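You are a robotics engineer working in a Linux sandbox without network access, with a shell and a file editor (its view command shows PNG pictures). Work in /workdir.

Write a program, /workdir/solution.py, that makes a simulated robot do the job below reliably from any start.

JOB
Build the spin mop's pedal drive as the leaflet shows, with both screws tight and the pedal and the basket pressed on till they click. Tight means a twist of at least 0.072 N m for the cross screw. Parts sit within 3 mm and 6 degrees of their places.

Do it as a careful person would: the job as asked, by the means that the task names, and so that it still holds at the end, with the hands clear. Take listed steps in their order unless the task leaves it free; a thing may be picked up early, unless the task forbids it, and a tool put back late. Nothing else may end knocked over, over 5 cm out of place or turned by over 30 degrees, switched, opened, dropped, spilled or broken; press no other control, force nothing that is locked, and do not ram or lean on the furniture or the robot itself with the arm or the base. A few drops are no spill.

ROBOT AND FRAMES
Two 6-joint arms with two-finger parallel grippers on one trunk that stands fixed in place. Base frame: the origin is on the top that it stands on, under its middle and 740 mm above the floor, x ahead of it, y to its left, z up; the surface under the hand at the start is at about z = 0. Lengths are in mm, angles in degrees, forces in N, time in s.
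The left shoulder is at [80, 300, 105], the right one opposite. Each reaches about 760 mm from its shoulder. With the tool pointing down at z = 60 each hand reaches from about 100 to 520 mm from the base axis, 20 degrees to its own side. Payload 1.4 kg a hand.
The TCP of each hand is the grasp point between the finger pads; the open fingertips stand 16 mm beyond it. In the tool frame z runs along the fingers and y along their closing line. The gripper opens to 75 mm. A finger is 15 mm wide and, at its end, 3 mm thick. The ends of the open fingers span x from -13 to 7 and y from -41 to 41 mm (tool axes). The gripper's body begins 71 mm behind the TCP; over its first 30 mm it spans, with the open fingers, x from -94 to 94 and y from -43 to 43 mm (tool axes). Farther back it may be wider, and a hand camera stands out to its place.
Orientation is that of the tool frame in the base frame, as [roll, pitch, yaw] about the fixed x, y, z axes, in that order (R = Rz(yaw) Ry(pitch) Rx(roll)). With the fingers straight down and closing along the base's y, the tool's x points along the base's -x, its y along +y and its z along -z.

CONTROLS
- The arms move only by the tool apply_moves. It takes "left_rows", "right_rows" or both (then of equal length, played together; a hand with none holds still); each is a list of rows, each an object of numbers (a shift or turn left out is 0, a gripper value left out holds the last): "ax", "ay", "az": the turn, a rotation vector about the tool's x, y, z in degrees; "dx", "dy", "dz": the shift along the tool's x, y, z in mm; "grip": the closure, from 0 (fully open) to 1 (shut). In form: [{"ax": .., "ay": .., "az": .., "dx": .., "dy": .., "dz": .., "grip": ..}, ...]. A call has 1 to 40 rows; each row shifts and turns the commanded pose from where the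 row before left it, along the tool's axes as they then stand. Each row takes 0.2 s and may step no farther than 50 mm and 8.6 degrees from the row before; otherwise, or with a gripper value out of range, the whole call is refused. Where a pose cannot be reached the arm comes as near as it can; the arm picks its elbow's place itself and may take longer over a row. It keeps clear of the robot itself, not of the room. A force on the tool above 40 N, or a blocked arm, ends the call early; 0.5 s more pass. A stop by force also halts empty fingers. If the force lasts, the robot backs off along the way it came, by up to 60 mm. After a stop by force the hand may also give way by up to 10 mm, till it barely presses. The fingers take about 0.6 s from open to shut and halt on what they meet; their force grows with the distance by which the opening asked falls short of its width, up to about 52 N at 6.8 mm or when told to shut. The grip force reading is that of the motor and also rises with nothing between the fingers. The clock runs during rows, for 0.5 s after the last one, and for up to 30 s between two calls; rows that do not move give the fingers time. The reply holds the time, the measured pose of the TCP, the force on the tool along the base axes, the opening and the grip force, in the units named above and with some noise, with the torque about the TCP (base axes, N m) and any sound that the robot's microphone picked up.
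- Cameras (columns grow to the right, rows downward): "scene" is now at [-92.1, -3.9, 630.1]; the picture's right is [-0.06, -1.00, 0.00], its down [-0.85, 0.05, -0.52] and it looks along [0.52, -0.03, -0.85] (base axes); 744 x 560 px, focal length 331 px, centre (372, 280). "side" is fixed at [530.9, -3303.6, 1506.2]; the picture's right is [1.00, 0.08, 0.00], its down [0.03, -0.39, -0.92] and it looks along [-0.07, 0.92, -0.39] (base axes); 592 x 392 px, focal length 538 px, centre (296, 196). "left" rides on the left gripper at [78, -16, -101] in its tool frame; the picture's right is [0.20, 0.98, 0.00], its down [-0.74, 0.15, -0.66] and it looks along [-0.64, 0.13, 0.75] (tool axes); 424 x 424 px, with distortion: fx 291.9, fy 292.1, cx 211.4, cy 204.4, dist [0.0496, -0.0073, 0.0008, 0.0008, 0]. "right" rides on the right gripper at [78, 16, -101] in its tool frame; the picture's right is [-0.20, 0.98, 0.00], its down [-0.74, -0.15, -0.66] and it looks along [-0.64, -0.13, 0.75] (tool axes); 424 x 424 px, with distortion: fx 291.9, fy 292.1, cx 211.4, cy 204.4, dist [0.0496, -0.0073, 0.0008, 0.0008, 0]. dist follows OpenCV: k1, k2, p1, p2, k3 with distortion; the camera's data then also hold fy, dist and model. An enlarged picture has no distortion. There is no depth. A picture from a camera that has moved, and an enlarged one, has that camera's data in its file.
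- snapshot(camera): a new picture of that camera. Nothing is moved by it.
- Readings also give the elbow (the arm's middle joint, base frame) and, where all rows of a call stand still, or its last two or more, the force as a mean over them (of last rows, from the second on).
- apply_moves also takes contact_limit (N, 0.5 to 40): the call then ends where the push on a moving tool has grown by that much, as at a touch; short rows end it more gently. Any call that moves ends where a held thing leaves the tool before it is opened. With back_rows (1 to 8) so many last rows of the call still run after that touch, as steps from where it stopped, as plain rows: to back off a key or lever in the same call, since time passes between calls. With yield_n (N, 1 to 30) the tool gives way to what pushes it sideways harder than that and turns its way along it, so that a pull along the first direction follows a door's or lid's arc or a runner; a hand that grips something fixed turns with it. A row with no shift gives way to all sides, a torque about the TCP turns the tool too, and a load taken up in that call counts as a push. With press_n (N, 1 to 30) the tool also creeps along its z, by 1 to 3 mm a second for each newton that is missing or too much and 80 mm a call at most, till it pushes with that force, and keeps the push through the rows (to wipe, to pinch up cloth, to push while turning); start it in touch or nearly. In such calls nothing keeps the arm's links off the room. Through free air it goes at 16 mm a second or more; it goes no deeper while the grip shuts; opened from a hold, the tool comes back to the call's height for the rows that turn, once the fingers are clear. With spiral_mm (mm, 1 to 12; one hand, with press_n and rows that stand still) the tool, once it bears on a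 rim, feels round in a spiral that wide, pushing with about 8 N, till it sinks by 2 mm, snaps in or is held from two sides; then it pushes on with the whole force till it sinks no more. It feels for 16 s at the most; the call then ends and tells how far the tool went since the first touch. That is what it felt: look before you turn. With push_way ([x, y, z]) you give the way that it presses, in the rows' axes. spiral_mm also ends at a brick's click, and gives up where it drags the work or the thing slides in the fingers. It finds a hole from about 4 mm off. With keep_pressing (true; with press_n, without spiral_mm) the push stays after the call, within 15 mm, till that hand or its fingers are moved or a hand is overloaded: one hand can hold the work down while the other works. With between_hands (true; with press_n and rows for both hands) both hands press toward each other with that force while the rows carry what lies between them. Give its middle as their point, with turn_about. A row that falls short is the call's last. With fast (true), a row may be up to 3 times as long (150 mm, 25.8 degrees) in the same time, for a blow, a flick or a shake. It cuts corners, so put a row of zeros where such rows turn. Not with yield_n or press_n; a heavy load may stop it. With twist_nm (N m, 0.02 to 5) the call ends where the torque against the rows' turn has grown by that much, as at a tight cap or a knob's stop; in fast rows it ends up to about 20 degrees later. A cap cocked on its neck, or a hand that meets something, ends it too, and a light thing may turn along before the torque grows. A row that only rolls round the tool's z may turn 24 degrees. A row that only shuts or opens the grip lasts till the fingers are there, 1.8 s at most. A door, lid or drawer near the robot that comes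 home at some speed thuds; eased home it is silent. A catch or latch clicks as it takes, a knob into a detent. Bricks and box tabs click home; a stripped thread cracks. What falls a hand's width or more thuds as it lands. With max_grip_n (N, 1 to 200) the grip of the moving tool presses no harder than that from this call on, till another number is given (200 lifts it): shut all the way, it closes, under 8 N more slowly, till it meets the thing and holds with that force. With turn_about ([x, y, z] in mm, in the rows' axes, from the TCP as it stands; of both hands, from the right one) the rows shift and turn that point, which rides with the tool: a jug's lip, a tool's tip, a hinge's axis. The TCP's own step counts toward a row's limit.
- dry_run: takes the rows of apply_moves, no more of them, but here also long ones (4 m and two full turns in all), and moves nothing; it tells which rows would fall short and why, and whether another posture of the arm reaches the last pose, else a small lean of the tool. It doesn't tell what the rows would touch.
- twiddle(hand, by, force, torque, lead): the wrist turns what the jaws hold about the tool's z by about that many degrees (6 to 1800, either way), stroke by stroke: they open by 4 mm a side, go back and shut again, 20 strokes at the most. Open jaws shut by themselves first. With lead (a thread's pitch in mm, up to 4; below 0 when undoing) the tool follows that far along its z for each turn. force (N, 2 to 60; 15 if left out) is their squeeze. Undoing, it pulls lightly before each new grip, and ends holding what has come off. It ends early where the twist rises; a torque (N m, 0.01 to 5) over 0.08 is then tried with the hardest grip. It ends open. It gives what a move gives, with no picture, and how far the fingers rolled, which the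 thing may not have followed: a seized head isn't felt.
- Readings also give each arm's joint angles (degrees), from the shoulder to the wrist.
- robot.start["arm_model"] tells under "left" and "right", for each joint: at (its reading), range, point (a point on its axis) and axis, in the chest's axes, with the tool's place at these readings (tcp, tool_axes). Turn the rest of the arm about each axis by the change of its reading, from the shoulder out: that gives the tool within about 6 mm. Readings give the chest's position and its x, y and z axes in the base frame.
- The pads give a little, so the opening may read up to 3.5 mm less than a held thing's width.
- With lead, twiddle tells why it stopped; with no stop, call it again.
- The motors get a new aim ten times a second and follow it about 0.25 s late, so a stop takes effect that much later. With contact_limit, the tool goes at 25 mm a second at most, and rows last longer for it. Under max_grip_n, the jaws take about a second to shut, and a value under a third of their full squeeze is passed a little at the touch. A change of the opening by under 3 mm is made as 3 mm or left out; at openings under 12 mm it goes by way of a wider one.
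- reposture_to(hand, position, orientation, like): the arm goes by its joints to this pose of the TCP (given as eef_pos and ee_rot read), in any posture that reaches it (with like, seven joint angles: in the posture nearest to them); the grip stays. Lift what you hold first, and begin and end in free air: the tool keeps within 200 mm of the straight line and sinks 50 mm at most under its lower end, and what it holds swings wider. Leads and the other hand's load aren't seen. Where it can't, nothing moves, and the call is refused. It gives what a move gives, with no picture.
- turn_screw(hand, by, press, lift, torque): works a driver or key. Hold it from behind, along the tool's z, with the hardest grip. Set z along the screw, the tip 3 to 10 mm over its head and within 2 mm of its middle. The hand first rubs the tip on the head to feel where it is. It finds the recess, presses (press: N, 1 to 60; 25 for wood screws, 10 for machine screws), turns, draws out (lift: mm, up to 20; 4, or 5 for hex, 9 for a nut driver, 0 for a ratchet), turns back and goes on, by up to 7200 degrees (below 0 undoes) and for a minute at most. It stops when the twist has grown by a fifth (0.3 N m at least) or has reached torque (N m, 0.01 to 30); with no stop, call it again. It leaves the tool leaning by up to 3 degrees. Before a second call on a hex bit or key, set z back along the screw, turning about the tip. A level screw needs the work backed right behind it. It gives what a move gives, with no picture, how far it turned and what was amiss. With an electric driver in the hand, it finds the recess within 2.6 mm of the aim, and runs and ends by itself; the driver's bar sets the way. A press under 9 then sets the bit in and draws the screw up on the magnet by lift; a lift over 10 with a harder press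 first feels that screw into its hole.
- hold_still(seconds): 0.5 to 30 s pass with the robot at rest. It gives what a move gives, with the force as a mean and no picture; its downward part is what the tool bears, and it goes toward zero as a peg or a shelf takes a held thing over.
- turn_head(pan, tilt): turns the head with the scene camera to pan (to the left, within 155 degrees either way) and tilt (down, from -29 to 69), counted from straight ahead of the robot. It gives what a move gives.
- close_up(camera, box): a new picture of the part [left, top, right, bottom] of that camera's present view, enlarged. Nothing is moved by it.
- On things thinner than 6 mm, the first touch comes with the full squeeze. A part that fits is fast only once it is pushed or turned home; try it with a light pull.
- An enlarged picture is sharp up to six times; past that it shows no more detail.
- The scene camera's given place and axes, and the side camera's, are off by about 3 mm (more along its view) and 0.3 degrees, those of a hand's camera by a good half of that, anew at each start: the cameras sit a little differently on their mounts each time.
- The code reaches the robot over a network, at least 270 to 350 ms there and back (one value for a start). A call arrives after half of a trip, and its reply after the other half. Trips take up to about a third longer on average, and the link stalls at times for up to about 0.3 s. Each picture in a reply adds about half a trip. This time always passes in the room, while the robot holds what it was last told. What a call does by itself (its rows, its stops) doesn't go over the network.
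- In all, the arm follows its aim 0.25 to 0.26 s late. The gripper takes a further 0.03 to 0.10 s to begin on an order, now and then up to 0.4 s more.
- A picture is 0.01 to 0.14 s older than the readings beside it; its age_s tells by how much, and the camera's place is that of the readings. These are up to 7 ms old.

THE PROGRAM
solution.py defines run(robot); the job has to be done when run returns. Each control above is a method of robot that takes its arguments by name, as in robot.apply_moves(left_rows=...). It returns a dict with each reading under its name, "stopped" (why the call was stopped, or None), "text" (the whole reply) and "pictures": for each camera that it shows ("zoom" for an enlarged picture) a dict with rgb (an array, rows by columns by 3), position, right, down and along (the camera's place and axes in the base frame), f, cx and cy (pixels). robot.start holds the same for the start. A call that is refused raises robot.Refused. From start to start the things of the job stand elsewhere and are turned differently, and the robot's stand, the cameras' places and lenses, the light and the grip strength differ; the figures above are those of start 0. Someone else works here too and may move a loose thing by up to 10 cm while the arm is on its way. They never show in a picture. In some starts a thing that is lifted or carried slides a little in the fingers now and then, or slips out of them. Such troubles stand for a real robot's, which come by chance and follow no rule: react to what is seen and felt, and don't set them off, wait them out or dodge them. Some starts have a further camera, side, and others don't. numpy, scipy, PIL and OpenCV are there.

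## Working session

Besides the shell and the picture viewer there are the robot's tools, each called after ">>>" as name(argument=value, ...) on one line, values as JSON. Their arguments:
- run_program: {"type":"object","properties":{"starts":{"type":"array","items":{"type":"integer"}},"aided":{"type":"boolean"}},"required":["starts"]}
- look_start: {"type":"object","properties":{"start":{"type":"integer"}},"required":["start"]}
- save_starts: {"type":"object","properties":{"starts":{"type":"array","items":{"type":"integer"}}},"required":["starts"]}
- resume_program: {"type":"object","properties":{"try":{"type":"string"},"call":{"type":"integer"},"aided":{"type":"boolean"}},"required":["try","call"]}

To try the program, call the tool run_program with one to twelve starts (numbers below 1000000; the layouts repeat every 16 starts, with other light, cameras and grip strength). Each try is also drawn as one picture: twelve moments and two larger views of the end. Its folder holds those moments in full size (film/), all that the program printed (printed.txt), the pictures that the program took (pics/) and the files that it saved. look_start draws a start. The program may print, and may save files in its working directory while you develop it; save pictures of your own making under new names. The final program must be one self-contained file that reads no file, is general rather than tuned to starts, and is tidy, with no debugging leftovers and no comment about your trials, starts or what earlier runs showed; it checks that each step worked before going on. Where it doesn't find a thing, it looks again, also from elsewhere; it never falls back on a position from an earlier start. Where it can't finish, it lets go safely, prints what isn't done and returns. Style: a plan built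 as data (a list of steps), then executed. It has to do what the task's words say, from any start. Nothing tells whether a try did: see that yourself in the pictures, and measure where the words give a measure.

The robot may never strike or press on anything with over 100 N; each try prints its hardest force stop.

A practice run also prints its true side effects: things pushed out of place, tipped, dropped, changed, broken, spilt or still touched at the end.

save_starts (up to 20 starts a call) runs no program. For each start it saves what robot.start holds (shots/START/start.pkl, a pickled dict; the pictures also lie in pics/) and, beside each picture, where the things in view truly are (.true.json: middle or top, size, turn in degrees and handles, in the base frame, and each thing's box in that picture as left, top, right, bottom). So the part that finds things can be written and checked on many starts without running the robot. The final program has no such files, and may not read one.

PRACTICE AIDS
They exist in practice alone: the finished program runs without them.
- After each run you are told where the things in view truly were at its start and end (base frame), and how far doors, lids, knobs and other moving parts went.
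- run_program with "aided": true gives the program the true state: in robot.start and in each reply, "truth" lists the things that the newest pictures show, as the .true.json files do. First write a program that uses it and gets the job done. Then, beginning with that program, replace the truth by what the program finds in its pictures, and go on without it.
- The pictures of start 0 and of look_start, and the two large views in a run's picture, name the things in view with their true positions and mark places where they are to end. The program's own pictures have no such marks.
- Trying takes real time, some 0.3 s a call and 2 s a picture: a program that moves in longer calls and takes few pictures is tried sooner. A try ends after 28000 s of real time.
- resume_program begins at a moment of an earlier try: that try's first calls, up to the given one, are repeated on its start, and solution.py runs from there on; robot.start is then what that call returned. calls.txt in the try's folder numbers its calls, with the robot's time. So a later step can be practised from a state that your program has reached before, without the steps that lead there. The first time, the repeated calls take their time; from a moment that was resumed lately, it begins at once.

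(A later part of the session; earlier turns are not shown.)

```bash
cd /workdir; cat src/d_parts.py src/h_arm.py
```

```text
# ---------------------------------------------------------------- the things of the job
# Each has its origin in the middle of its underside, the spring in its very middle. The housing's tongue points along -y.

FLOOR, WALL_TOP, INNER_WALL, CHANNEL_X, AXLE_Y = 4.0, 12.0, 44.6, -49.85, 2.05
PINS = {"white gear": -31.13, "yellow gear": 16.86, "spindle": 59.9}
POSTS = [(-74.25, 34.1), (-74.25, -34.1)]
COVER_SEAT, COVER_TOP, PEG, SQUARE_PHASE = 12.9, 25.1, (-0.25, -42.0), radians(15)
PRESSED_AT = {"pedal": 16.0, "basket": 22.4}
SCREW_SHANK, SCREW_LENGTH, SCREW_LYING, SPRING_ON_REST = 14.0, 18.0, radians(80), 11.6
CARD = shift(y=-94) @ spin(radians(-27), 0)


def housing_shape():
    solids = [box(-86, 86, -47, 47, 0, FLOOR), box(-61.85, -37.9, -105.2, -47, 0, FLOOR)]
    solids += [box(*outline, FLOOR, WALL_TOP) for outline in (
        (-86, 86, 44.6, 47), (83.55, 86, -47, 44.6), (-86, -83.55, -47, 44.6), (-83.55, -59.35, -47, -44.6),
        (-40.35, 83.55, -47, -44.6))]
    solids += [box(*outline, FLOOR, 9) for outline in (
        (-61.85, -59.35, -105.2, 44.6), (-40.35, -37.9, -105.2, -20.4), (-59.35, -40.35, -105.2, -102.7),
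        (-45.65, -43.05, 20.4, 44.6))]
    solids += [cone(x, y, 6, 6, FLOOR, 35.1) for x, y in POSTS]
    for x, top in zip(PINS.values(), (31.5, 31.5, 26.5)):
        solids += [cone(x, AXLE_Y, 2.72, 2.72, FLOOR, top - 1.5), cone(x, AXLE_Y, 2.72, 1.5, top - 1.5, top)]
    return Shape(solids, "teal", 1.5, [edge for x, y in POSTS for edge in hole(x, y, 35.1, 2.5)])


def cover_shape():
    boss = PINS["spindle"], AXLE_Y
    solids = [box(-86, 86, -47, 47, 0, COVER_TOP), box(-25.65, 13.35, -5.5, 9.5, COVER_TOP, 35.2),
              cone(*boss, 14, 14, COVER_TOP, 37, 40)]
    return Shape(solids, "teal", 1.5, hole(*boss, 37, 7.1, 32) + [edge for x, y in POSTS for edge in hole(x, y, COVER_TOP, 2.87)])


def bar_shape():
    outline, peg = tooth(2.41, 8.1, (1.9, 1.95, 0.55)), shift(*PEG)
    solids = [box(-8.5, 2.41, -57, 57, 0, 9.55), box(2.41, 8.23, -57, -0.57, 0, 9.55),
              box(-3.95, 3.95, -3.95, 3.95, 9.55, 16.5, frame=peg), Solid(square(3.95), square(3.2), 16.5, 18.3, frame=peg)]
    return Shape(solids + [Solid(outline, outline, 0, 8.9, frame=shift(y=10.25 + 7.85 * k)) for k in range(6)], "black", 1.2)


def spring_shape(phase=0.0):
    t = np.linspace(-3.5, 3.5, 113)
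    along = np.interp(t, [-3.5, -2.85, 2.85, 3.5], [-13.8, -13.13, 13.13, 13.8])
    return Shape([], None, 0.7, wire(np.c_[5.1 * sin(2 * pi * t + phase), along, 5.1 * cos(2 * pi * t + phase)], 0.75))


def rest_shape():
    return Shape([box(-16, 16, -22, 22, 0, 5.5), box(6.45, 9.75, -20.2, 20.2, 5.5, 8.7), box(-9.75, -6.45, -20.2, 20.2, 5.5, 8.7)],
                 "wood", 1.0)


def yellow_shape():
    return Shape(gear(22, 0, 10) + gear(10, 10, 21.1) + [cone(0, 0, 8.1, 8.1, 21.1, 29, 32)], "yellow", 1.0, hole(0, 0, 29, 4.25))


def white_shape():
    return Shape(gear(28, 11.9, 20) + [cone(0, 0, 8.1, 8.1, 20, 29.1, 32)], "white", 1.0, hole(0, 0, 29.1, 4.25))


def spindle_shape():
    top = spin(SQUARE_PHASE)
    return Shape(gear(12, 0, 9.9) + [
        cone(0, 0, 6.39, 6.39, 9.9, 46, 32), cone(0, 0, 6.39, 4.6, 46, 47, 32), box(-4.19, 4.19, -4.19, 4.19, 47, 62.5, frame=top),
        Solid(square(4.19), square(2.8), 62.5, 63.9, frame=top)], "red", 1.0)


def pedal_shape():
    inner, outer = bevelled(23.6, 14.5, 0.9), bevelled(25, 15.9, 1.5)
    ribs = [box(-21, 21, y - 1.27, y + 1.27, 13.8, 16) for y in 6.04 * (np.arange(4) - 1.5)]
    return Shape([Solid(inner, outer, 9.2, 10.6), Solid(outer, outer, 10.6, 12.4), Solid(outer, inner, 12.4, 13.8)] + ribs, "blue", 1.0)


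def basket_shape():
    slope = np.tan(pi / 40)
    low, high = (np.array([[r - 2.4, (2.4 - r) * slope], [r, -r * slope], [r, r * slope], [r - 2.4, (r - 2.4) * slope]]) for r in (46.4, 61.9))
    wall = [Solid(low, high, 0, 62, edged=False, frame=spin(k * pi / 20)) for k in range(40)]
    rim = cone(0, 0, 46.4, 61.9, 0, 62, 60).edges + hole(0, 0, 62, 59.5, 60)
    return Shape(wall + [cone(0, 0, 46.4, 46.4, 0, 3, 40, edged=False), box(-7.7, 7.7, -7.7, 7.7, 3, 22.4)], "white", 2.0, rim)


def screw_shape():
    return Shape([cone(0, 0, 1.45, 2.45, 0, 0.8, 16), cone(0, 0, 2.45, 2.45, 0.8, SCREW_SHANK, 16),
                  cone(0, 0, 4.62, 4.62, SCREW_SHANK, 17, 20), cone(0, 0, 4.62, 3.73, 17, SCREW_LENGTH, 20)], None, 0.5,
                 hole(0, 0, SCREW_LENGTH, 2.96))


def block_shape():
    return Shape([box(-36, 36, -20, 20, 0, 3), box(-28, 28, -13, 13, 3, 11)], "wood", 1.2, hole(-15, 0, 11, 2.6) + hole(15, 0, 11, 2.6))


def turned_solids(profile, section):
    return [Solid(r0 * section, r1 * section, z0, z1, SMOOTH, SMOOTH) for (z0, r0), (z1, r1) in zip(profile, profile[1:])]


def bit_shape(length=35):
    return Shape(turned_solids([(0, 0.7), (2.4, 2.7), (12, 3), (length, 3)], ring(0, 0, 1, 12)), "black", 0.6, hole(0, 0, 15.9, 3.05))


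def driver_shape():
    profile = [(101.6, 7), (103.6, 10.7), (108.6, 13.1), (118.6, 12), (128.6, 11.9), (139.6, 15.2), (153.6, 15.9), (177, 16.3),
               (197, 14.9), (202, 10.8), (204.7, 7)]
    section = ring(0, 0, 1, 20) / norm(ring(0, 0, 1, 20), 2.5, axis=1, keepdims=True) * [0.93, 1]
    return Shape(turned_solids(profile, section) + bit_shape(16).solids, "handle", 1.5, flaw=3.0)


def leaflet_shape():
    return Shape([box(-210, 210, 0, 1, 0, 297, frame=CARD)], None, 4.0)


def slab(x0, x1, y0, y1, top, bottom=0):
    return box(x0, x1, y0, y1, bottom, top, edged=False)


def post(r, top, x=0, y=0, bottom=0):
    return cone(x, y, 1.04 * r, 1.04 * r, bottom, top, 8, edged=False)


TIP, PAD_X = 16.0, 1.0
FINGERTIP = np.array([PAD_X, 0, TIP])
ANY_WAY, EITHER_WAY, ACROSS = tuple(range(0, 360, 15)), (0, 180), (90, 270)


@dataclass(eq=False)
class Grasp:
    """Where a thing is pinched, in its own frame; how far below that the fingertips may go; its width there; the turns
    of the closing line from its y, the tilts about that line and the leans about its y; the force; and the turns about
    its z through which it is to be swung at its goal. The angles are in degrees."""
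    centre: tuple
    depth: float
    width: float
    yaws: tuple
    tilts: tuple = (0, 8, -8, 16, -16, 24, -24, 32, -32, -40, -47)
    leans: tuple = (0,)
    force: float = 30
    swings: tuple = (0,)

    @cached_property
    def poses(self):
        """The tool's poses in the thing's frame."""
        lean, yaw, tilt = radians(list(product(self.leans, self.yaws, self.tilts))).T
        depth = (self.depth - 5 * np.abs(sin(tilt))) / cos(tilt)
        return pose(turn(1, lean) @ turn(2, yaw) @ turn(1, tilt) @ DOWN, self.centre) @ shift(-PAD_X, 0, depth - TIP)


class HeadGrasp(Grasp):
    """A lying screw's head, pinched by the very ends of the fingers. Its tilts are to the sides."""

    @cached_property
    def poses(self):
        lean, yaw, tilt = radians(list(product(self.leans, self.yaws, self.tilts))).T
        skew, slant = wrap(yaw, pi), np.clip((lean + SCREW_LYING) / 0.35, -1, 1)
        turned = turn(1, -SCREW_LYING) @ turn(2, skew) @ turn(0, tilt) @ turn(1, lean + SCREW_LYING) @ turn(2, yaw - skew) @ DOWN
        return pose(turned, self.centre) @ shift(slant * cos(yaw) - 1.5, 0, 3.2 - 0.3 * np.abs(slant) - 6 * np.abs(tilt) - TIP)


@dataclass
class Kind:
    """A thing's shape, the turn after which it looks the same, the rough solids that the hands keep clear of,
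    its grasps (all but the first only serve to move it about the table), how it lies on the table, into how many
    turns that look nearly alike its period falls, the merit that a fit must have for it to count as found, how
    costly a hold may be before it is rather laid down on the way, and by how many degrees it may lean after a fall."""
    shape: Shape
    period: float
    blocks: list
    grasps: list = ()
    lie: np.ndarray = field(default_factory=lambda: np.eye(4))
    twins: int = 1
    least: float = 0.72
    patience: float = 9.0
    leans: tuple = (0, 18, 38)

    def resting(self, T):
        """The pose near T in which it lies on the table."""
        return levelled(T @ inv(self.lie)) @ self.lie

    @cached_property
    def hull(self):
        """Points all over the rough solids."""
        return np.concatenate([np.r_[s.corners, (s.corners + np.roll(s.corners, 1, 0)) / 2] for s in self.blocks])

    @cached_property
    def footprint(self):
        """Points all over the ground that it takes as it lies."""
        corners = carry(self.lie, self.hull)
        grid = np.mgrid[-120:121:12.0, -120:121:12.0, 0:1].reshape(3, -1).T
        under = carry(inv(self.lie), grid)
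        below = np.any([solid.hides(under, np.tile(self.lie[2, :3], (len(under), 1))) for solid in self.blocks], axis=0)
        return np.r_[under[below], self.hull[cv2.convexHull(corners[:, :2].astype(np.float32), returnPoints=False)[:, 0]]]


def kinds():
    housing, cover, rest, block = housing_shape(), cover_shape(), rest_shape(), block_shape()
    handle = Grasp((0, 0, 163), 11.5, 32.2, EITHER_WAY, leans=(-85.6,), force=200)
    head = HeadGrasp((0, 0, 15.5), 0, 9.2, EITHER_WAY, (0,), (-38, -42, -46, -54, -63, -72, -80), force=45)
    return {
        "housing": Kind(housing, 2 * pi, housing.solids[:11] + [post(6, 35.1, *at) for at in POSTS]
                        + [post(2.7, 31.5, x, AXLE_Y) for x in PINS.values()],
                        [Grasp((PINS["yellow gear"], AXLE_Y, 21), 7, 5.4, ANY_WAY, force=52)]),
        "cover": Kind(cover, 2 * pi, cover.solids[:2] + [post(14, 37, PINS["spindle"], AXLE_Y)],
                      [Grasp((-4, 2, 30.5), 4.2, 15, EITHER_WAY, force=40), Grasp((PINS["spindle"], AXLE_Y, 32), 5.7, 28, ANY_WAY, force=52)]),
        "basket": Kind(basket_shape(), pi / 2, [cone(0, 0, 50, 65, 0, 62, 8, edged=False)],
                       [Grasp((0, 0, 18), 6, 15.4, EITHER_WAY + ACROSS, (-8, -14, -20, -26), force=52)]),
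        "white gear": Kind(white_shape(), pi / 14, [post(37.4, 20), post(8.1, 29)], [Grasp((0, 0, 25), 3.8, 16.2, ANY_WAY)]),
        "yellow gear": Kind(yellow_shape(), pi, [post(29.9, 10), post(14.9, 21.1), post(8.1, 29)],
                            [Grasp((0, 0, 25.5), 3.4, 16.2, ANY_WAY)], twins=11),
        "spindle": Kind(spindle_shape(), pi / 2, [post(17.3, 10), post(6.4, 64)], [Grasp((0, 0, 39), 8, 12.8, ANY_WAY)],
                        twins=3, leans=(0, 25, 80, 103)),
        "bar": Kind(bar_shape(), 2 * pi, [slab(-8.5, 8.2, -57, 57, 9.6), post(5, 18.3, *PEG)], [Grasp((-0.13, -15, 7), 2.7, 16.7, ACROSS)]),
        "pedal": Kind(pedal_shape(), pi, [slab(-25, 25, -16, 16, 16)],
                      [Grasp((0, 0, 11.5), 7.5, 31.8, EITHER_WAY, force=52), Grasp((0, 0, 11.5), 7.5, 50, ACROSS)]),
        "rest": Kind(rest, pi, rest.solids),
        "block": Kind(block, pi, block.solids),
        "screwdriver": Kind(driver_shape(), 2 * pi, [slab(-15, 15, -17, 17, 205, 102), slab(-3, 3, -5, 5, 102)],
                            [replace(handle, yaws=(0,), swings=(52, 26, 0, -26, -52)), handle], shift(-102, 0, 3) @ spin(radians(85.6), 1), least=0.58),
        "spring": Kind(spring_shape(), pi, [slab(-6, 6, -14.5, 14.5, 6, -6)],
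                       [Grasp((0, 0, 0), 2.6, 11.7, ACROSS, force=15), Grasp((0, 0, 1.5), 3.5, 29, EITHER_WAY, force=8)],
                       shift(z=5.85), patience=40),
        "screw": Kind(screw_shape(), 2 * pi, [post(4.6, SCREW_LENGTH)],
                      [head, replace(head, yaws=(0, 25, -25, 180, 205, 155), tilts=(0, 12, -12), leans=tuple(range(-120, -39, 10)))],
                      shift(z=3.6) @ spin(SCREW_LYING, 1) @ shift(z=-9)),
        "leaflet": Kind(leaflet_shape(), 2 * pi, [Solid(rect(-215, 215, -99, 97), rect(-215, 215, 38, 97), 0, 270, edged=False),
                                                  slab(-2000, 2000, 105, 500, 2000)]),
    }
# ---------------------------------------------------------------- moving an arm

class Arm:
    """One arm. 'q' is what its joints read, 'goal' what they should and 'aim' what they were last told; poses are
    true ones, by the calibration. The joints stick: each stops short by a lag, which is learnt for both directions and added to the next order.
    'station' holds the postures in which it works while the other arm moves; without one it is folded up for that.
    'banned' lists the postures at which the robot has stopped it, and 'pressed' is the thing whose click it listens for."""
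    STIFFNESS = 1000 * np.array([80, 80, 80, 10, 10, 10.0])
    LAG = radians([[-0.22, -0.43, -0.3, -0.19, -0.37, -0.28], [0.22, 0.65, 0.35, 0.21, 0.33, 0.3]])

    def __init__(self, robot, hand, model):
        self.robot, self.hand, self.model = robot, hand, model
        self.lag, self.creep = self.LAG.copy(), self.LAG - self.LAG.mean(0)
        self.q, self.aim, self.goal, self.slack = None, None, None, np.zeros(6)
        self.load, self.grasp, self.squeeze, self.station, self.pressed, self.banned = None, None, None, None, None, []
        self.read(robot.start)

    def read(self, reply):
        q = solve_joints(foot_of(self.hand), read_pose(reply, self.hand))
        if self.q is not None:
            self.slack = np.clip(self.slack - (q - self.q) / radians(0.13), -1, 1)
        self.q, self.width, self.reply = q, reply[self.hand + "_width"], reply
        if self.pressed and any(sound in str(reply.get("heard")) for sound in ("snap", "click")):
            self.pressed.fast = True

    @property
    def frames(self):
        return self.model.frames(self.hand, self.q, self.slack)

    @property
    def pose(self):
        return self.frames[-1]

    @property
    def force(self):
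        return np.array(self.reply[self.hand + "_contact_force"])

    def twist(self, point):
        """The torque on the tool, in N m, about the vertical through a point."""
        return self.reply[self.hand + "_wrist_torque"][2] + np.cross(self.pose[:3, 3] - point, self.force)[2] / 1000

    def joints_for(self, T):
        """What the joints read when the tool has gone from here to the poses T."""
        true = solve_joints(self.model.foot(self.hand), T)
        travel = true - self.q - self.model.offsets(self.hand, self.slack)
        return true - self.model.offsets(self.hand, np.clip(self.slack - travel / radians(0.03), -1, 1))

    def levers(self, point, frames=None):
        """How a point that rides with the tool moves with each joint."""
        return np.array([np.cross(F[:3, axis], point - F[:3, 3]) for F, axis in zip(frames or self.frames, AXES)]).T

    def anchor(self):
        """Tells the arm to be where it is, so that the aim is known."""
        self.aim, place = self.q, {key: self.reply[f"{self.hand}_{name}"] for key, name in (("position", "eef_pos"), ("orientation", "ee_rot"))}
        with suppress(self.robot.Refused):
            self.read(self.robot.reposture_to(hand=self.hand, **place))

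    def send(self, aims, width=None, **options):
        """Plays rows through these aims of the joints. Tells whether all of them ran."""
        if self.aim is None:
            self.anchor()
        poses = chain(foot_of(self.hand), np.r_[[self.aim], aims])[-1]
        steps = to_twist(inv(poses[:-1]) @ poses[1:]) * [1, 1, 1, 180 / pi, 180 / pi, 180 / pi]
        long = np.flatnonzero(np.maximum(norm(steps[:, :3], axis=1) / 49.5, norm(steps[:, 3:], axis=1) / 8.5) > (3 if "fast" in options else 1))
        if len(long):
            return self.send(np.insert(aims, long, (np.r_[[self.aim], aims][long] + aims[long]) / 2, axis=0), width, **options)
        rows = [dict(zip(("dx", "dy", "dz", "ax", "ay", "az"), step)) for step in steps.tolist()]
        if width is not None:
            rows = [dict(row, grip=float(np.clip(1 - width / 75, 0, 1))) for row in rows]
        for first in range(0, len(rows), 40):
            self.read(self.robot.apply_moves(**{self.hand + "_rows": rows[first:first + 40]}, **options))
            if self.reply["stopped"] or any("out of reach" in key for key in self.reply):
                self.aim = None
                return False
        self.aim = aims[-1]
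        return True

    def glide(self, aim, rows):
        if self.aim is None:
            self.anchor()
        return self.send(np.linspace(self.aim, aim, rows + 1)[1:])

    def led(self, path):
        """The aims that make the joints follow a path; a joint that is to stay keeps its aim."""
        travel = np.diff(np.r_[[self.q], path], axis=0)
        ahead = np.cumsum(travel[::-1], axis=0)[::-1]
        way = np.tanh(np.where(np.abs(travel) > radians(0.1), travel, ahead[0]) / radians(0.06))
        aims = path - self.lag.mean(0) + way * (self.lag[1] - self.lag[0]) / 2
        return aims if self.aim is None else np.where(travel.any(0), aims, self.aim)

    def relax(self):
        """Stops pushing, by aiming each joint at where it is."""
        self.send(self.q[None] - self.lag.mean(0))

    def follow(self, path, width=None, free=True):
        """Moves along a path of joint readings. In free air the lags are learnt from where it ends."""
        if leeway(path).min() < 0:
            raise Trouble(f"the {self.hand} hand cannot reach that far")
        self.goal, whole = path[-1], np.r_[[self.q], path]
        if not self.send(self.led(path), width):
            self.give_way(whole)
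        self.learn((path[-1] - whole[max(len(path) - 3, 0)]) * free)

    def give_way(self, path):
        """Reports a stop on this path. Where the robot has kept the arm off its body, that first goes back a little."""
        why = self.reply["stopped"] or "out of reach"
        if "robot's body" in why:
            self.banned.append(self.q)
            self.send(path[np.argmin(norm(path - self.q, axis=1))::-1][:7])
        raise Trouble(f"the {self.hand} arm was stopped: {why}")

    def learn(self, last):
        """Learns the lags of the joints that have just moved by 'last' in free air.
        A large surprise comes from a load or a drift of the aim, and so holds for both directions."""
        side = (last < 0).astype(int), np.arange(6)
        surprise = (np.abs(last) > radians(0.1)) * np.clip(self.q - self.aim - self.lag[side], -0.02, 0.02)
        usual = np.clip(surprise, -0.006, 0.006)
        self.lag[side] += 0.2 * usual
        self.lag += surprise - 0.85 * usual

    def refresh(self):
        """Forgets the aim and the lags, which loads and contacts have shifted."""
        self.aim, self.lag = None, self.LAG.copy()

    def between(self, A, B, step):
        """Poses on the straight way from A to B, at most 'step' mm apart and closer at the end."""
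        twist = to_twist(inv(A) @ B)
        n = int(max(norm(twist[:3]), 250 * norm(twist[3:])) / step) + 1
        return np.array([A @ from_twist(twist * k / n) for k in [*range(1, n), n - 0.4, n - 0.1, n]])

    def line(self, T, step=15, width=None, free=True):
        self.follow(self.joints_for(self.between(self.pose, T, step)), width, free)

    def lifted(self, T, height):
        """The posture from which the shoulder alone lets the tool down by this much, to the pose T."""
        q = self.joints_for(T)
        return q - np.eye(6)[1] * height / norm(T[:2, 3] - self.model.frames(self.hand, q)[1][:2, 3])

    def hover(self, T, height, step=8):
        """Goes to where the shoulder alone lets the tool down to the pose T, by about this height."""
        self.line(self.model.frames(self.hand, self.lifted(T, height), self.slack)[-1], step)
        if self.pose[2, 3] < T[2, 3] + height - 3:
            self.rise(T[2, 3] + height - self.pose[2, 3])

    def trimmed(self, T, point, radius):
        """The posture, reached by shoulder and wrist alone, that has a point of the tool where the pose T has it and is
        turned alike about the vertical; and how far each joint's share of the way moves things within this radius."""
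        q = self.q.copy()
        for _ in range(3):
            frames = self.model.frames(self.hand, q, self.slack)
            here = carry(frames[-1], point)
            levers = np.r_[self.levers(here, frames), [[radius * F[2, axis] for F, axis in zip(frames, AXES)]]]
            miss = np.r_[carry(T, point) - here, radius * yaw_of(T @ inv(frames[-1]))]
            joints = [1, 3, 4, 5] if abs(levers[3, 5]) > 20 else max([1, 3, 4], [1, 3, 5], key=lambda j: abs(np.linalg.det(levers[:3, j])))
            q[joints] += np.linalg.solve(levers[:len(joints), joints], miss[:len(joints)])
        return q, np.abs(q - self.q) * norm(levers, axis=0)

    def settle(self, T, point, radius=0.0, within=0.5):
        """Moves the wrist till the shoulder alone would let a point of the tool down to where the pose T has it.
        Small steps would only make a joint stick and jump, so one that is off backs away and creeps up anew."""
        upper_arm = self.q[:3]
        for tries in range(9):
            self.goal, misses = self.trimmed(T, point, radius)
            off = (misses > within + 0.07 * tries) & (np.arange(6) > 2)
            if not off.any():
                break
            side = (self.levers(carry(self.pose, point))[2] > 0).astype(int), np.arange(6)
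            before, aim = self.q, np.r_[upper_arm, (self.goal - off * self.creep[side])[3:]] - self.lag.mean(0)
            self.send(aim + np.outer([1, 1, 0.7, 0.45, 0.25, 0.1, 0], radians(1.2) * off * (2 * side[0] - 1)))
            self.creep[side] += 0.3 * off * np.clip(self.q - self.goal, -0.01, 0.01)
            self.learn((self.q - before) * ~off * (np.abs(self.q - before) > radians(0.3)))
        say('settled after', tries)

    def sink(self, T, point, patience=1.5):
        """Lets a point of the tool down by the shoulder alone, to the height that the pose T has it at, or till the
        shoulder has fallen behind by 'patience' degrees. Gives how far it has stayed above that height."""
        behind, shoulder = 0.0, self.q[1] - self.lag[0, 1] - radians(0.2)
        for _ in range(60):
            here = carry(self.pose, point)
            above, lever = here[2] - carry(T, point)[2], -self.levers(here)[2, 1]
            if above < 0.8 or behind > radians(patience):
                break
            step = np.clip(0.7 * above / lever, radians(0.25), radians(0.6 + 100 / lever))
            aim = self.goal + np.clip(0.5 * (self.goal - self.q), -0.003, 0.003) - self.lag.mean(0)
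            aim[1] = shoulder = shoulder + step
            if not self.glide(aim, 3):
                break
            moved = (here[2] - carry(self.pose, point)[2]) / lever
            behind = 0.0 if moved > 0.6 * step else behind + step - moved
        return carry(self.pose, point)[2] - carry(T, point)[2]

    def swoop(self, path, T, width):
        """Opens the fingers, hurries along a path and lets the tool down by the shoulder, to bear lightly on what it meets at the pose T."""
        drop = np.linspace(self.lifted(T, 11), self.joints_for(T) + radians(1.1) * np.eye(6)[1], 5)
        path = np.r_[path, [(path[-1] + drop[0]) / 2, drop[0]]]
        if leeway(np.r_[path, drop]).min() < 0:
            raise Trouble(f"the {self.hand} hand cannot reach that far")
        if not self.send(np.r_[[self.aim] * 2, self.led(path), drop[1:] - self.lag.mean(0)], width, fast=True):
            self.give_way(path)

    def push(self, posture, point, force):
        """Aims so far beyond a posture that the tool, held up there, pushes down at this point of it and does not lean."""
        frames = self.model.frames(self.hand, posture, self.slack)
        aim = posture - self.lag.mean(0) - force * self.levers(carry(frames[-1], point), frames)[2] / self.STIFFNESS
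        if leeway(aim) < 0 or not self.glide(aim, 4):
            raise Trouble(f"the {self.hand} arm cannot push there")

    def rise(self, height):
        """Lifts the tool by the shoulder alone."""
        goal = self.pose[2, 3] + height
        for _ in range(4):
            angle = (goal - self.pose[2, 3]) / norm(self.levers(self.pose[:3, 3])[:, 1])
            self.follow(self.q - np.outer([0.4, 0.8, 1], np.eye(6)[1] * angle))
            if self.pose[2, 3] > goal - 1.5:
                return

    @property
    def grips(self):
        """Whether the shut fingers stand as far apart as they should on the thing."""
        return -3.6 < self.width - self.grasp.width < 1.5

    def check_grip(self):
        if not self.grips:
            raise Trouble(f"the {self.load.name} has slipped from the fingers")

    def set_fingers(self, width, squeeze=None):
        options = {} if squeeze in (None, self.squeeze) else {"max_grip_n": squeeze}
        self.squeeze = squeeze or self.squeeze
        if self.aim is None:
            self.anchor()
        self.send(self.aim[None], width, **options)
```

```bash
cd /workdir; cat src/i_bench.py
```

```text
# ---------------------------------------------------------------- knowing where things are

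@dataclass(eq=False)
class Thing:
    """'place' is its pose on the table, or in its parent (a thing or a hand) while it rides on that; None while it is not known.
    'home' is where it was first picked up, and 'tried' lists the holds that were tried on it since it was last laid down.
    'met' tells whether it was ever seen, 'wound' how far it has been screwed in, and 'fast' whether it was heard or felt to go home."""
    name: str
    kind: Kind
    place: np.ndarray = None
    parent: object = None
    spot: int = None
    home: np.ndarray = None
    met: bool = False
    wound: float = 0.0
    fast: bool = False
    tried: list = field(default_factory=list)

    @property
    def root(self):
        """The thing that bears it, or it itself."""
        return self.parent.root if isinstance(self.parent, Thing) else self

    @property
    def pose(self):
        return self.place if self.parent is None else self.parent.pose @ self.place

    @property
    def middle(self):
        return carry(self.pose, self.kind.shape.centre)

    @property
    def askew(self):
        """Whether it has toppled, or leans or lies on something by mishap."""
        off = to_twist(inv(self.kind.resting(self.pose)) @ self.pose)
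        return not self.parent and (norm(off[3:]) > radians(6) or norm(off[:3]) > 9)

    def turned(self, axis, most, step=2.0):
        """Its pose, and those turned about an axis through its middle by up to 'most' degrees either way."""
        angles = radians(np.arange(0, most + 0.1, step))
        turns = pose(Rotation.from_rotvec(np.outer(np.r_[angles, -angles[1:]], axis)).as_matrix())
        return pose(at=self.middle) @ turns @ pose(at=-self.middle) @ self.pose

    def put(self, place, parent=None):
        self.place, self.parent, self.spot = place, parent, None


def peaks(image, most, floor):
    """The rows and columns of an image's highest local maxima."""
    found = np.argwhere((image == cv2.dilate(image, np.ones((9, 9), np.uint8))) & (image > floor))
    return found[np.argsort(-image[tuple(found.T)])][:most]


def paint(mask, view, points):
    """Fills the outline that the points have in the view."""
    ahead = carry(inv(view.pose), points)
    ahead = ahead[ahead[:, 2] > 10]
    if len(ahead) > 2:
        cv2.fillConvexPoly(mask, cv2.convexHull(view.pixel(ahead).clip(-2e4, 2e4).round().astype(np.int32)), 1)


class Bench:
    """The robot's arms and cameras, and what they have found out about the things on the table."""
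    GOOD = 0.6

    def __init__(self, robot):
        self.robot, self.model, self.clutter = robot, Calibration(robot.start), Clutter()
        self.arms = {hand: Arm(robot, hand, self.model) for hand in SIDES}
        self.lenses = {name: View(robot.start["pictures"][name], np.eye(4)) for name in ("scene", *SIDES)}
        table = kinds()
        self.things = {name: Thing(name, table[name.rstrip(" 12")]) for name in (
            "leaflet", "housing", "cover", "basket", "white gear", "yellow gear", "spindle", "bar", "pedal", "screwdriver",
            "block", "rest", "spring", "screw 1", "screw 2")}
        self.things["spring"].put(shift(z=SPRING_ON_REST), self.things["rest"])

    def known(self, *but):
        return [thing for thing in self.things.values() if thing.place is not None and thing.root.place is not None and thing not in but]

    def other(self, arm):
        return next(other for other in self.arms.values() if other is not arm)

    def obstacles(self, arm, *but, planned=True):
        """What is in the way of an arm, with the other arm where it is planned to be or where it now is."""
        other = self.other(arm)
        frames = self.model.frames(other.hand, other.q[None] if not planned else FOLDED[None] if other.station is None else other.station)
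        centres, radii = arm_balls(frames)
        balls = gripper_balls(other.hand, other.width)[-21:]
        centres = np.concatenate([centres, carry(frames[-1], np.r_[balls[:, :3], [[-8, 0, -10], [-30, 0, -45]]])], 1)
        placed = [(thing.kind.blocks, thing.pose) for thing in self.known(arm.load, *but)] + [(KEEP_OUT, np.eye(4))]
        return Obstacles(placed, (np.concatenate(centres), np.tile(np.r_[radii, balls[:, 3], 45, 55], len(centres))), self.clutter)

    # ------------------------------------------------------------ taking pictures

    def camera(self, name):
        arm = self.arms.get(name)
        return self.model.camera(name, arm.q, arm.slack) if arm else self.model.camera(name)

    def viewed(self, name, picture):
        where = self.camera(name)
        clouds = [cloud for hand, arm in self.arms.items() if hand != name for cloud in arm_outlines(arm.frames, hand, arm.width)]
        clouds += [solid.corners for solid in MAST]
        return View(picture, where, self.lenses[name].white, [carry(inv(where), cloud) for cloud in clouds], name)

    def zoomed(self, name, corner, size):
        box = np.r_[corner, corner + size].round(2).tolist()
        return self.robot.close_up(camera=name, box=box)["pictures"]["zoom"]

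    def picture(self, name, centre=None, radius=None):
        """A view of a ball around this centre, as near as the camera has it, or all that the camera sees."""
        lens = self.lenses[name]
        size, middle = lens.size.astype(float), lens.size / 2
        if centre is not None:
            lens.pose = self.camera(name)
            middle, reach = lens.ball(centre, radius)
            size *= np.clip(2 * reach / size.min(), 1 / 6, 1)
        return self.viewed(name, self.zoomed(name, np.clip(middle - size / 2, 0, lens.size - size), size))

    def overview(self):
        """The scene camera's whole view, at twice the size."""
        half = self.lenses["scene"].size / 2
        tiles = [[self.zoomed("scene", half * [i, j], half) for i in (0, 1)] for j in (0, 1)]
        return self.viewed("scene", dict(tiles[0][0], rgb=np.vstack([np.hstack([t["rgb"] for t in row]) for row in tiles])))

    def hiding(self, view, thing, at):
        """The shapes that may stand between the camera and a thing near this point."""
        eye, others = view.pose[:3, 3], []
        way = unit(at - eye)
        for other in self.known(thing):
            along = (other.middle - eye) @ way
            aside = norm(other.middle - eye - along * way)
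            if aside < other.kind.shape.radius + thing.kind.shape.radius and along < norm(at - eye) + 100:
                others.append((other.kind.shape, other.pose))
        arm = self.arms.get(view.camera)
        return others + ([(fingers(arm.width), arm.pose)] if arm else [])

    # ------------------------------------------------------------ looking at things whose place is roughly known

    def fitted(self, view, thing, starts, reach, spread):
        held = isinstance(thing.parent, Arm)
        others = self.hiding(view, thing, carry(starts[0], thing.kind.shape.centre))
        axes = thing.parent.pose[:3, :3] if thing.parent else np.eye(3)
        return locate(view, thing.kind.shape, starts, reach, spread, others, axes, level=not held)

    def best_twin(self, thing, found):
        """The best of the fits that are whole teeth apart."""
        kind, others = thing.kind, self.hiding(found.view, thing, carry(found.pose, thing.kind.shape.centre))
        twins = [fit(found.view, kind.shape, found.pose @ spin(k * kind.period / kind.twins), doubt(0.3, 0.5), 0, others)
                 for k in range(1, kind.twins)]
        return max([found] + twins, key=lambda f: f.edges)

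    def note(self, thing, found):
        """Takes in a fit of a thing that rests on the table."""
        frame = levelled(found.pose @ inv(thing.kind.lie))
        if thing.spot is None or np.abs(to_twist(inv(self.model.spot(thing.spot)) @ frame) * [1, 1, 0, 0, 0, 50]).max() > self.error(found.view.camera):
            thing.spot = self.model.new_spot(frame, 20)
        covariance = found.covariance(thing.kind.shape)
        arm = self.arms.get(found.view.camera)
        q, slack = (arm.q, arm.slack) if arm else (np.zeros(6), np.zeros(6))
        thing.place = self.model.add(Sighting(found.view.camera, q, slack, found.local, covariance, thing.spot, thing.kind.lie))
        thing.met, found.view.pose = True, self.camera(found.view.camera)
        for other in self.known(thing):
            if other.spot is not None:
                other.place = self.model.spot(other.spot) @ other.kind.lie

    def error(self, camera):
        """How far off, in mm, a thing may seem to this camera, by how well it is calibrated."""
        postures = len({tuple(s.q.round(1)) for s in self.model.sightings if s.camera == camera})
        return 5 if camera == "scene" else (45, 22, 14, 10, 7)[min(postures, 4)]

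    def is_level(self, thing, found):
        """Whether a fit has the thing lying on the table, for all that the camera can tell."""
        off, error = to_twist(inv(thing.kind.resting(found.pose)) @ found.pose), self.error(found.view.camera)
        return off @ np.linalg.solve(found.covariance(thing.kind.shape) + np.diag(doubt(error / 3, error / 6) ** 2), off) < 30

    def sight(self, camera, thing, reach=8, view=None):
        """Looks at a thing where it should rest on the table. Tells whether it is there."""
        view = view or self.picture(camera, thing.middle, thing.kind.shape.radius + reach + 4)
        if thing.askew:
            return self.sight_askew(view, thing, thing.turned(thing.pose[:3, 2], 8, 4), reach, self.GOOD)
        spread = doubt(max(2, reach / 3), [0.12 * reach + 0.5] * 2 + [3])
        fits = [self.fitted(view, thing, thing.turned(UP, 0.25 * reach), reach, spread)]
        if fits[0].merit < 0.8:
            fits += [self.fitted(view, thing, [fits[0].pose], 2, spread), self.fitted(view, thing, thing.turned(UP, 12, 3), reach + 10, spread)]
        found = max(fits, key=lambda f: (f.merit + 0.04 * (f is fits[0])) * self.is_level(thing, f))
        there = found.merit > self.GOOD and self.is_level(thing, found)
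        if there and found.share > 0.2:
            self.note(thing, found)
        return there

    def sight_askew(self, view, thing, starts, reach, least):
        """Looks at a thing that may lie anyhow. Tells whether it is there."""
        found = self.fitted(view, thing, starts, reach, doubt(10, 8))
        found = self.fitted(view, thing, found.pose @ spin(radians([0, -5, 5, -10, 10])), 2, doubt(3, 4))
        if found.merit > least and found.share > 0.3:
            thing.put(self.best_twin(thing, found).pose)
        return found.merit > least and found.share > 0.3

    def sight_rider(self, view, thing, starts, reach, spread):
        """Looks at a thing that is held or lies on another one, and takes over its pose there. Tells whether it is there."""
        found = self.fitted(view, thing, starts, reach, spread)
        if found.merit > self.GOOD:
            shape, start = thing.kind.shape, min(starts, key=lambda T: norm(to_twist(inv(T) @ found.pose) * [1, 1, 1, 50, 50, 50]))
            prior = np.linalg.inv(stiffness_of(shape, start, spread, thing.parent.pose[:3, :3]))
            step = prior @ np.linalg.solve(prior + found.covariance(shape), to_twist(inv(start) @ found.pose))
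            thing.place = inv(thing.parent.pose) @ start @ from_twist(step)
        return found.merit > self.GOOD

    def find_mount(self, arm):
        """Finds where the hand's camera sits, from how it sees the fingers."""
        view = self.picture(arm.hand, arm.pose[:3, 3], arm.width / 2 + 22)
        found = locate(view, fingers(arm.width), [arm.pose], 6, doubt(3, 0.1), level=False)
        if found.outline > 0.3:
            eye = inv(found.local)[:3, 3]
            self.model.add_mount(arm.hand, eye + FINGERS_SEEM_NEARER * unit(eye))

    # ------------------------------------------------------------ searching

    def silhouettes(self, view, *but):
        mask = np.zeros(view.raw.shape[:2], np.uint8)
        for thing in self.known(*but):
            for block in thing.kind.blocks[:1 if thing.name == "leaflet" else None]:
                paint(mask, view, carry(thing.pose, block.corners))
        return cv2.dilate(mask, np.ones((2 * int(view.f / 130) + 1,) * 2, np.uint8))

    def find_leaflet(self, view):
        """Finds the leaflet by its three rows of four teal pictures, and then by its outline."""
        teal = blurred((view.tinted("teal") > 0.25).astype(np.float32), view.f / 70)
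        inside = [(x, 0, z) for x in (-150, -50, 50, 150) for z in (48, 135, 210)]
        outside = [(x, 0, z) for x in (-150, -50, 50, 150) for z in (0, 275)] + [(x, 0, z) for x in (-225, 225) for z in (48, 135, 210)]
        x, y = (grid.ravel() for grid in np.mgrid[200:900:16, -700:700:16])

        def best_turned(yaw):
            poses = flat(x, y, yaw + np.arctan2(y, x) - pi / 2)
            column, row = view.project(carry(poses @ CARD, inside + outside)).clip(0, view.size - 1).astype(int).T
            scores = teal[row[:12], column[:12]].mean(0) - teal[row[12:], column[12:]].mean(0)
            return scores.max(), poses[np.argmax(scores)].copy()

        leaflet, (_, best) = self.things["leaflet"], max(map(best_turned, np.arange(-1.6, 1.6, 0.1)), key=lambda pair: pair[0])
        found = self.fitted(view, leaflet, [best @ spin(angle) for angle in radians([0, -3, 3, -6, 6])], 15, doubt([9, 9, 1], [0.3, 0.3, 3]))
        leaflet.put(levelled(found.pose if found.merit > 0.4 else best))

    def table_top(self, view, grid, pixels):
        """Which points of a level grid the view shows on the table: within the hull of the grey ground before the wall."""
        seen = view.shows(pixels) & (cv2.transform(grid, inv(self.things["leaflet"].pose)[1:2]) < 100)
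        grey = cv2.erode((seen & (sample(view.strange, pixels) == 0)).astype(np.uint8), np.ones((5, 5)))
        _, labels, stats, _ = cv2.connectedComponentsWithStats(grey)
        hull, areas = np.zeros_like(grey), stats[:, cv2.CC_STAT_AREA] * (np.arange(len(stats)) > 0)
        if areas.any():
            cv2.fillConvexPoly(hull, cv2.convexHull(cv2.findNonZero((areas > 0.2 * areas.max())[labels].astype(np.uint8))), 1)
        return seen & (hull > 0)

    def candidates(self, view, thing, *beneath):
        """Places where the view shows a patch of about the thing's colour and size, on the table or on the things 'beneath'."""
        shape = thing.kind.shape
        cell = max(1.5, shape.radius / 12)
        grid = np.stack(np.broadcast_arrays(*np.ogrid[-120:900:cell, -800:800:cell], carry(thing.kind.lie, shape.centre)[2]), -1, dtype=np.float32)
        pixels = view.pixel(cv2.transform(grid, inv(view.pose)[:3])).astype(np.float32)
        usable = self.table_top(view, grid, pixels) & (sample(self.silhouettes(view, thing, *beneath), pixels) == 0)
        patch = sample(view.tinted(shape.colour) if shape.colour else view.speckle, pixels)
        if thing.name == "basket":
            patch = np.maximum(patch - 0.35, sample(view.speckle, pixels))
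        width = shape.radius / cell
        crowd = blurred(patch if shape.colour else np.maximum(patch, sample(view.strange, pixels)), 1.1 * width)
        lumps = blurred(patch * usable, 0.4 * width) - (0.8 if shape.colour else 1.5) * crowd
        return [grid[i, j] for i, j in peaks(lumps * usable, 6, 0.03)]

    def stands_out(self, found, shape):
        """How much more the fitted outline of a metal thing is marked inside than the ground around it."""
        view, inside = found.view, np.zeros(found.view.raw.shape[:2], np.uint8)
        paint(inside, view, carry(found.pose, shape.corners))
        apart = cv2.distanceTransform(1 - inside, cv2.DIST_L2, 3) * found.local[2, 3] / view.f
        marks = norm(np.dstack(slopes(blurred(view.rgb, 1.0))), axis=2) / (view.rgb.mean(2) + 0.1) > 0.04 + 2 * view.grain
        return marks[inside > 0].mean() - 3 * (marks | (view.strange > 0))[(apart > 2.5) & (apart < 6)].mean()

    def search(self, view, thing):
        """Looks for a thing all over the view, and at the likely places closely. Tells whether it was found."""
        kind, metal = thing.kind, thing.kind.shape.colour is None
        turns = spin(np.linspace(0, kind.period, int(kind.period / radians(15 if metal else 5)) + 1, endpoint=False))
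        centre = carry(kind.lie, kind.shape.centre) * [1, 1, 0]
        for point in self.candidates(view, thing):
            rough = self.fitted(view.around(point, 1.9 * kind.shape.radius), thing, shift(*point[:2]) @ turns @ pose(at=-centre) @ kind.lie,
                                0.4 * kind.shape.radius, doubt([4, 4, 1], [0.4, 0.4, 4]))
            if rough.merit < (0.4 if metal else kind.least - 0.17):
                continue
            middle = carry(rough.pose, kind.shape.centre)
            near = self.picture(view.camera, middle, 1.3 * kind.shape.radius + 10)
            starts = shift(*middle) @ (turns if metal else turns[:1]) @ shift(*-middle) @ rough.pose
            thing.put(rough.pose)
            found = self.fitted(near, thing, starts, 4, doubt([3, 3, 1.5], [0.6, 0.6, 4]))
            if found.share > 0.4 and found.merit > kind.least and (not metal or found.merit + self.stands_out(found, kind.shape) > 1.25):
                thing.put(found.pose)
                self.note(thing, self.best_twin(thing, found))
                return True
            thing.put(None)
        return False

    def search_askew(self, view, thing):
        """Looks for a coloured thing that has fallen on another one or has toppled."""
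        kind, shape, period = thing.kind, thing.kind.shape, thing.kind.period / thing.kind.twins
        heading, lean, yaw = np.array([(heading, lean, yaw) for lean in radians(kind.leans) for heading in np.linspace(0, 2 * pi, 2 + int(lean / 0.06))[1:]
                                       for yaw in np.arange(0, period, min(period / 2, radians(12)))]).T
        poses = pose(turn(2, heading) @ turn(0, lean) @ turn(2, yaw - heading) @ kind.lie[:3, :3]) @ pose(at=-shape.centre)
        heights = 10 - carry(poses, shape.corners)[..., 2:].min(1)
        unlike = [other for other in self.known() if other.kind.shape.colour != shape.colour and other.name != "leaflet"]
        for point in self.candidates(view, thing, *unlike)[:3]:
            near = self.picture(view.camera, point, 1.5 * shape.radius + 15)
            if self.sight_askew(near, thing, pose(at=near.on_level(near.project(point), heights)) @ poses, 0.4 * shape.radius, kind.least):
                return

    def has_gone(self, view, thing):
        """Whether the thing's place is in plain view, and it is not there."""
        shown = Edges(view, thing.kind.shape, thing.pose, self.hiding(view, thing, thing.middle)).share
        return view.is_near(thing.middle) and shown > 0.35 and not self.sight(view.camera, thing, 6)

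    def survey(self, view):
        """Checks the loose things that the view should show, searches for the missing ones and maps the rest."""
        if self.things["leaflet"].place is None:
            self.find_leaflet(view)
        loose = [thing for thing in self.things.values() if not thing.parent and thing.name != "leaflet"]
        for thing in loose:
            if thing.place is not None and self.has_gone(view, thing):
                thing.put(None)
        for thing in loose:
            if thing.place is None and not self.search(view, thing) and thing.met and thing.kind.shape.colour:
                self.search_askew(view, thing)
        self.clutter.update(view, view.strange, self.silhouettes(view))
```

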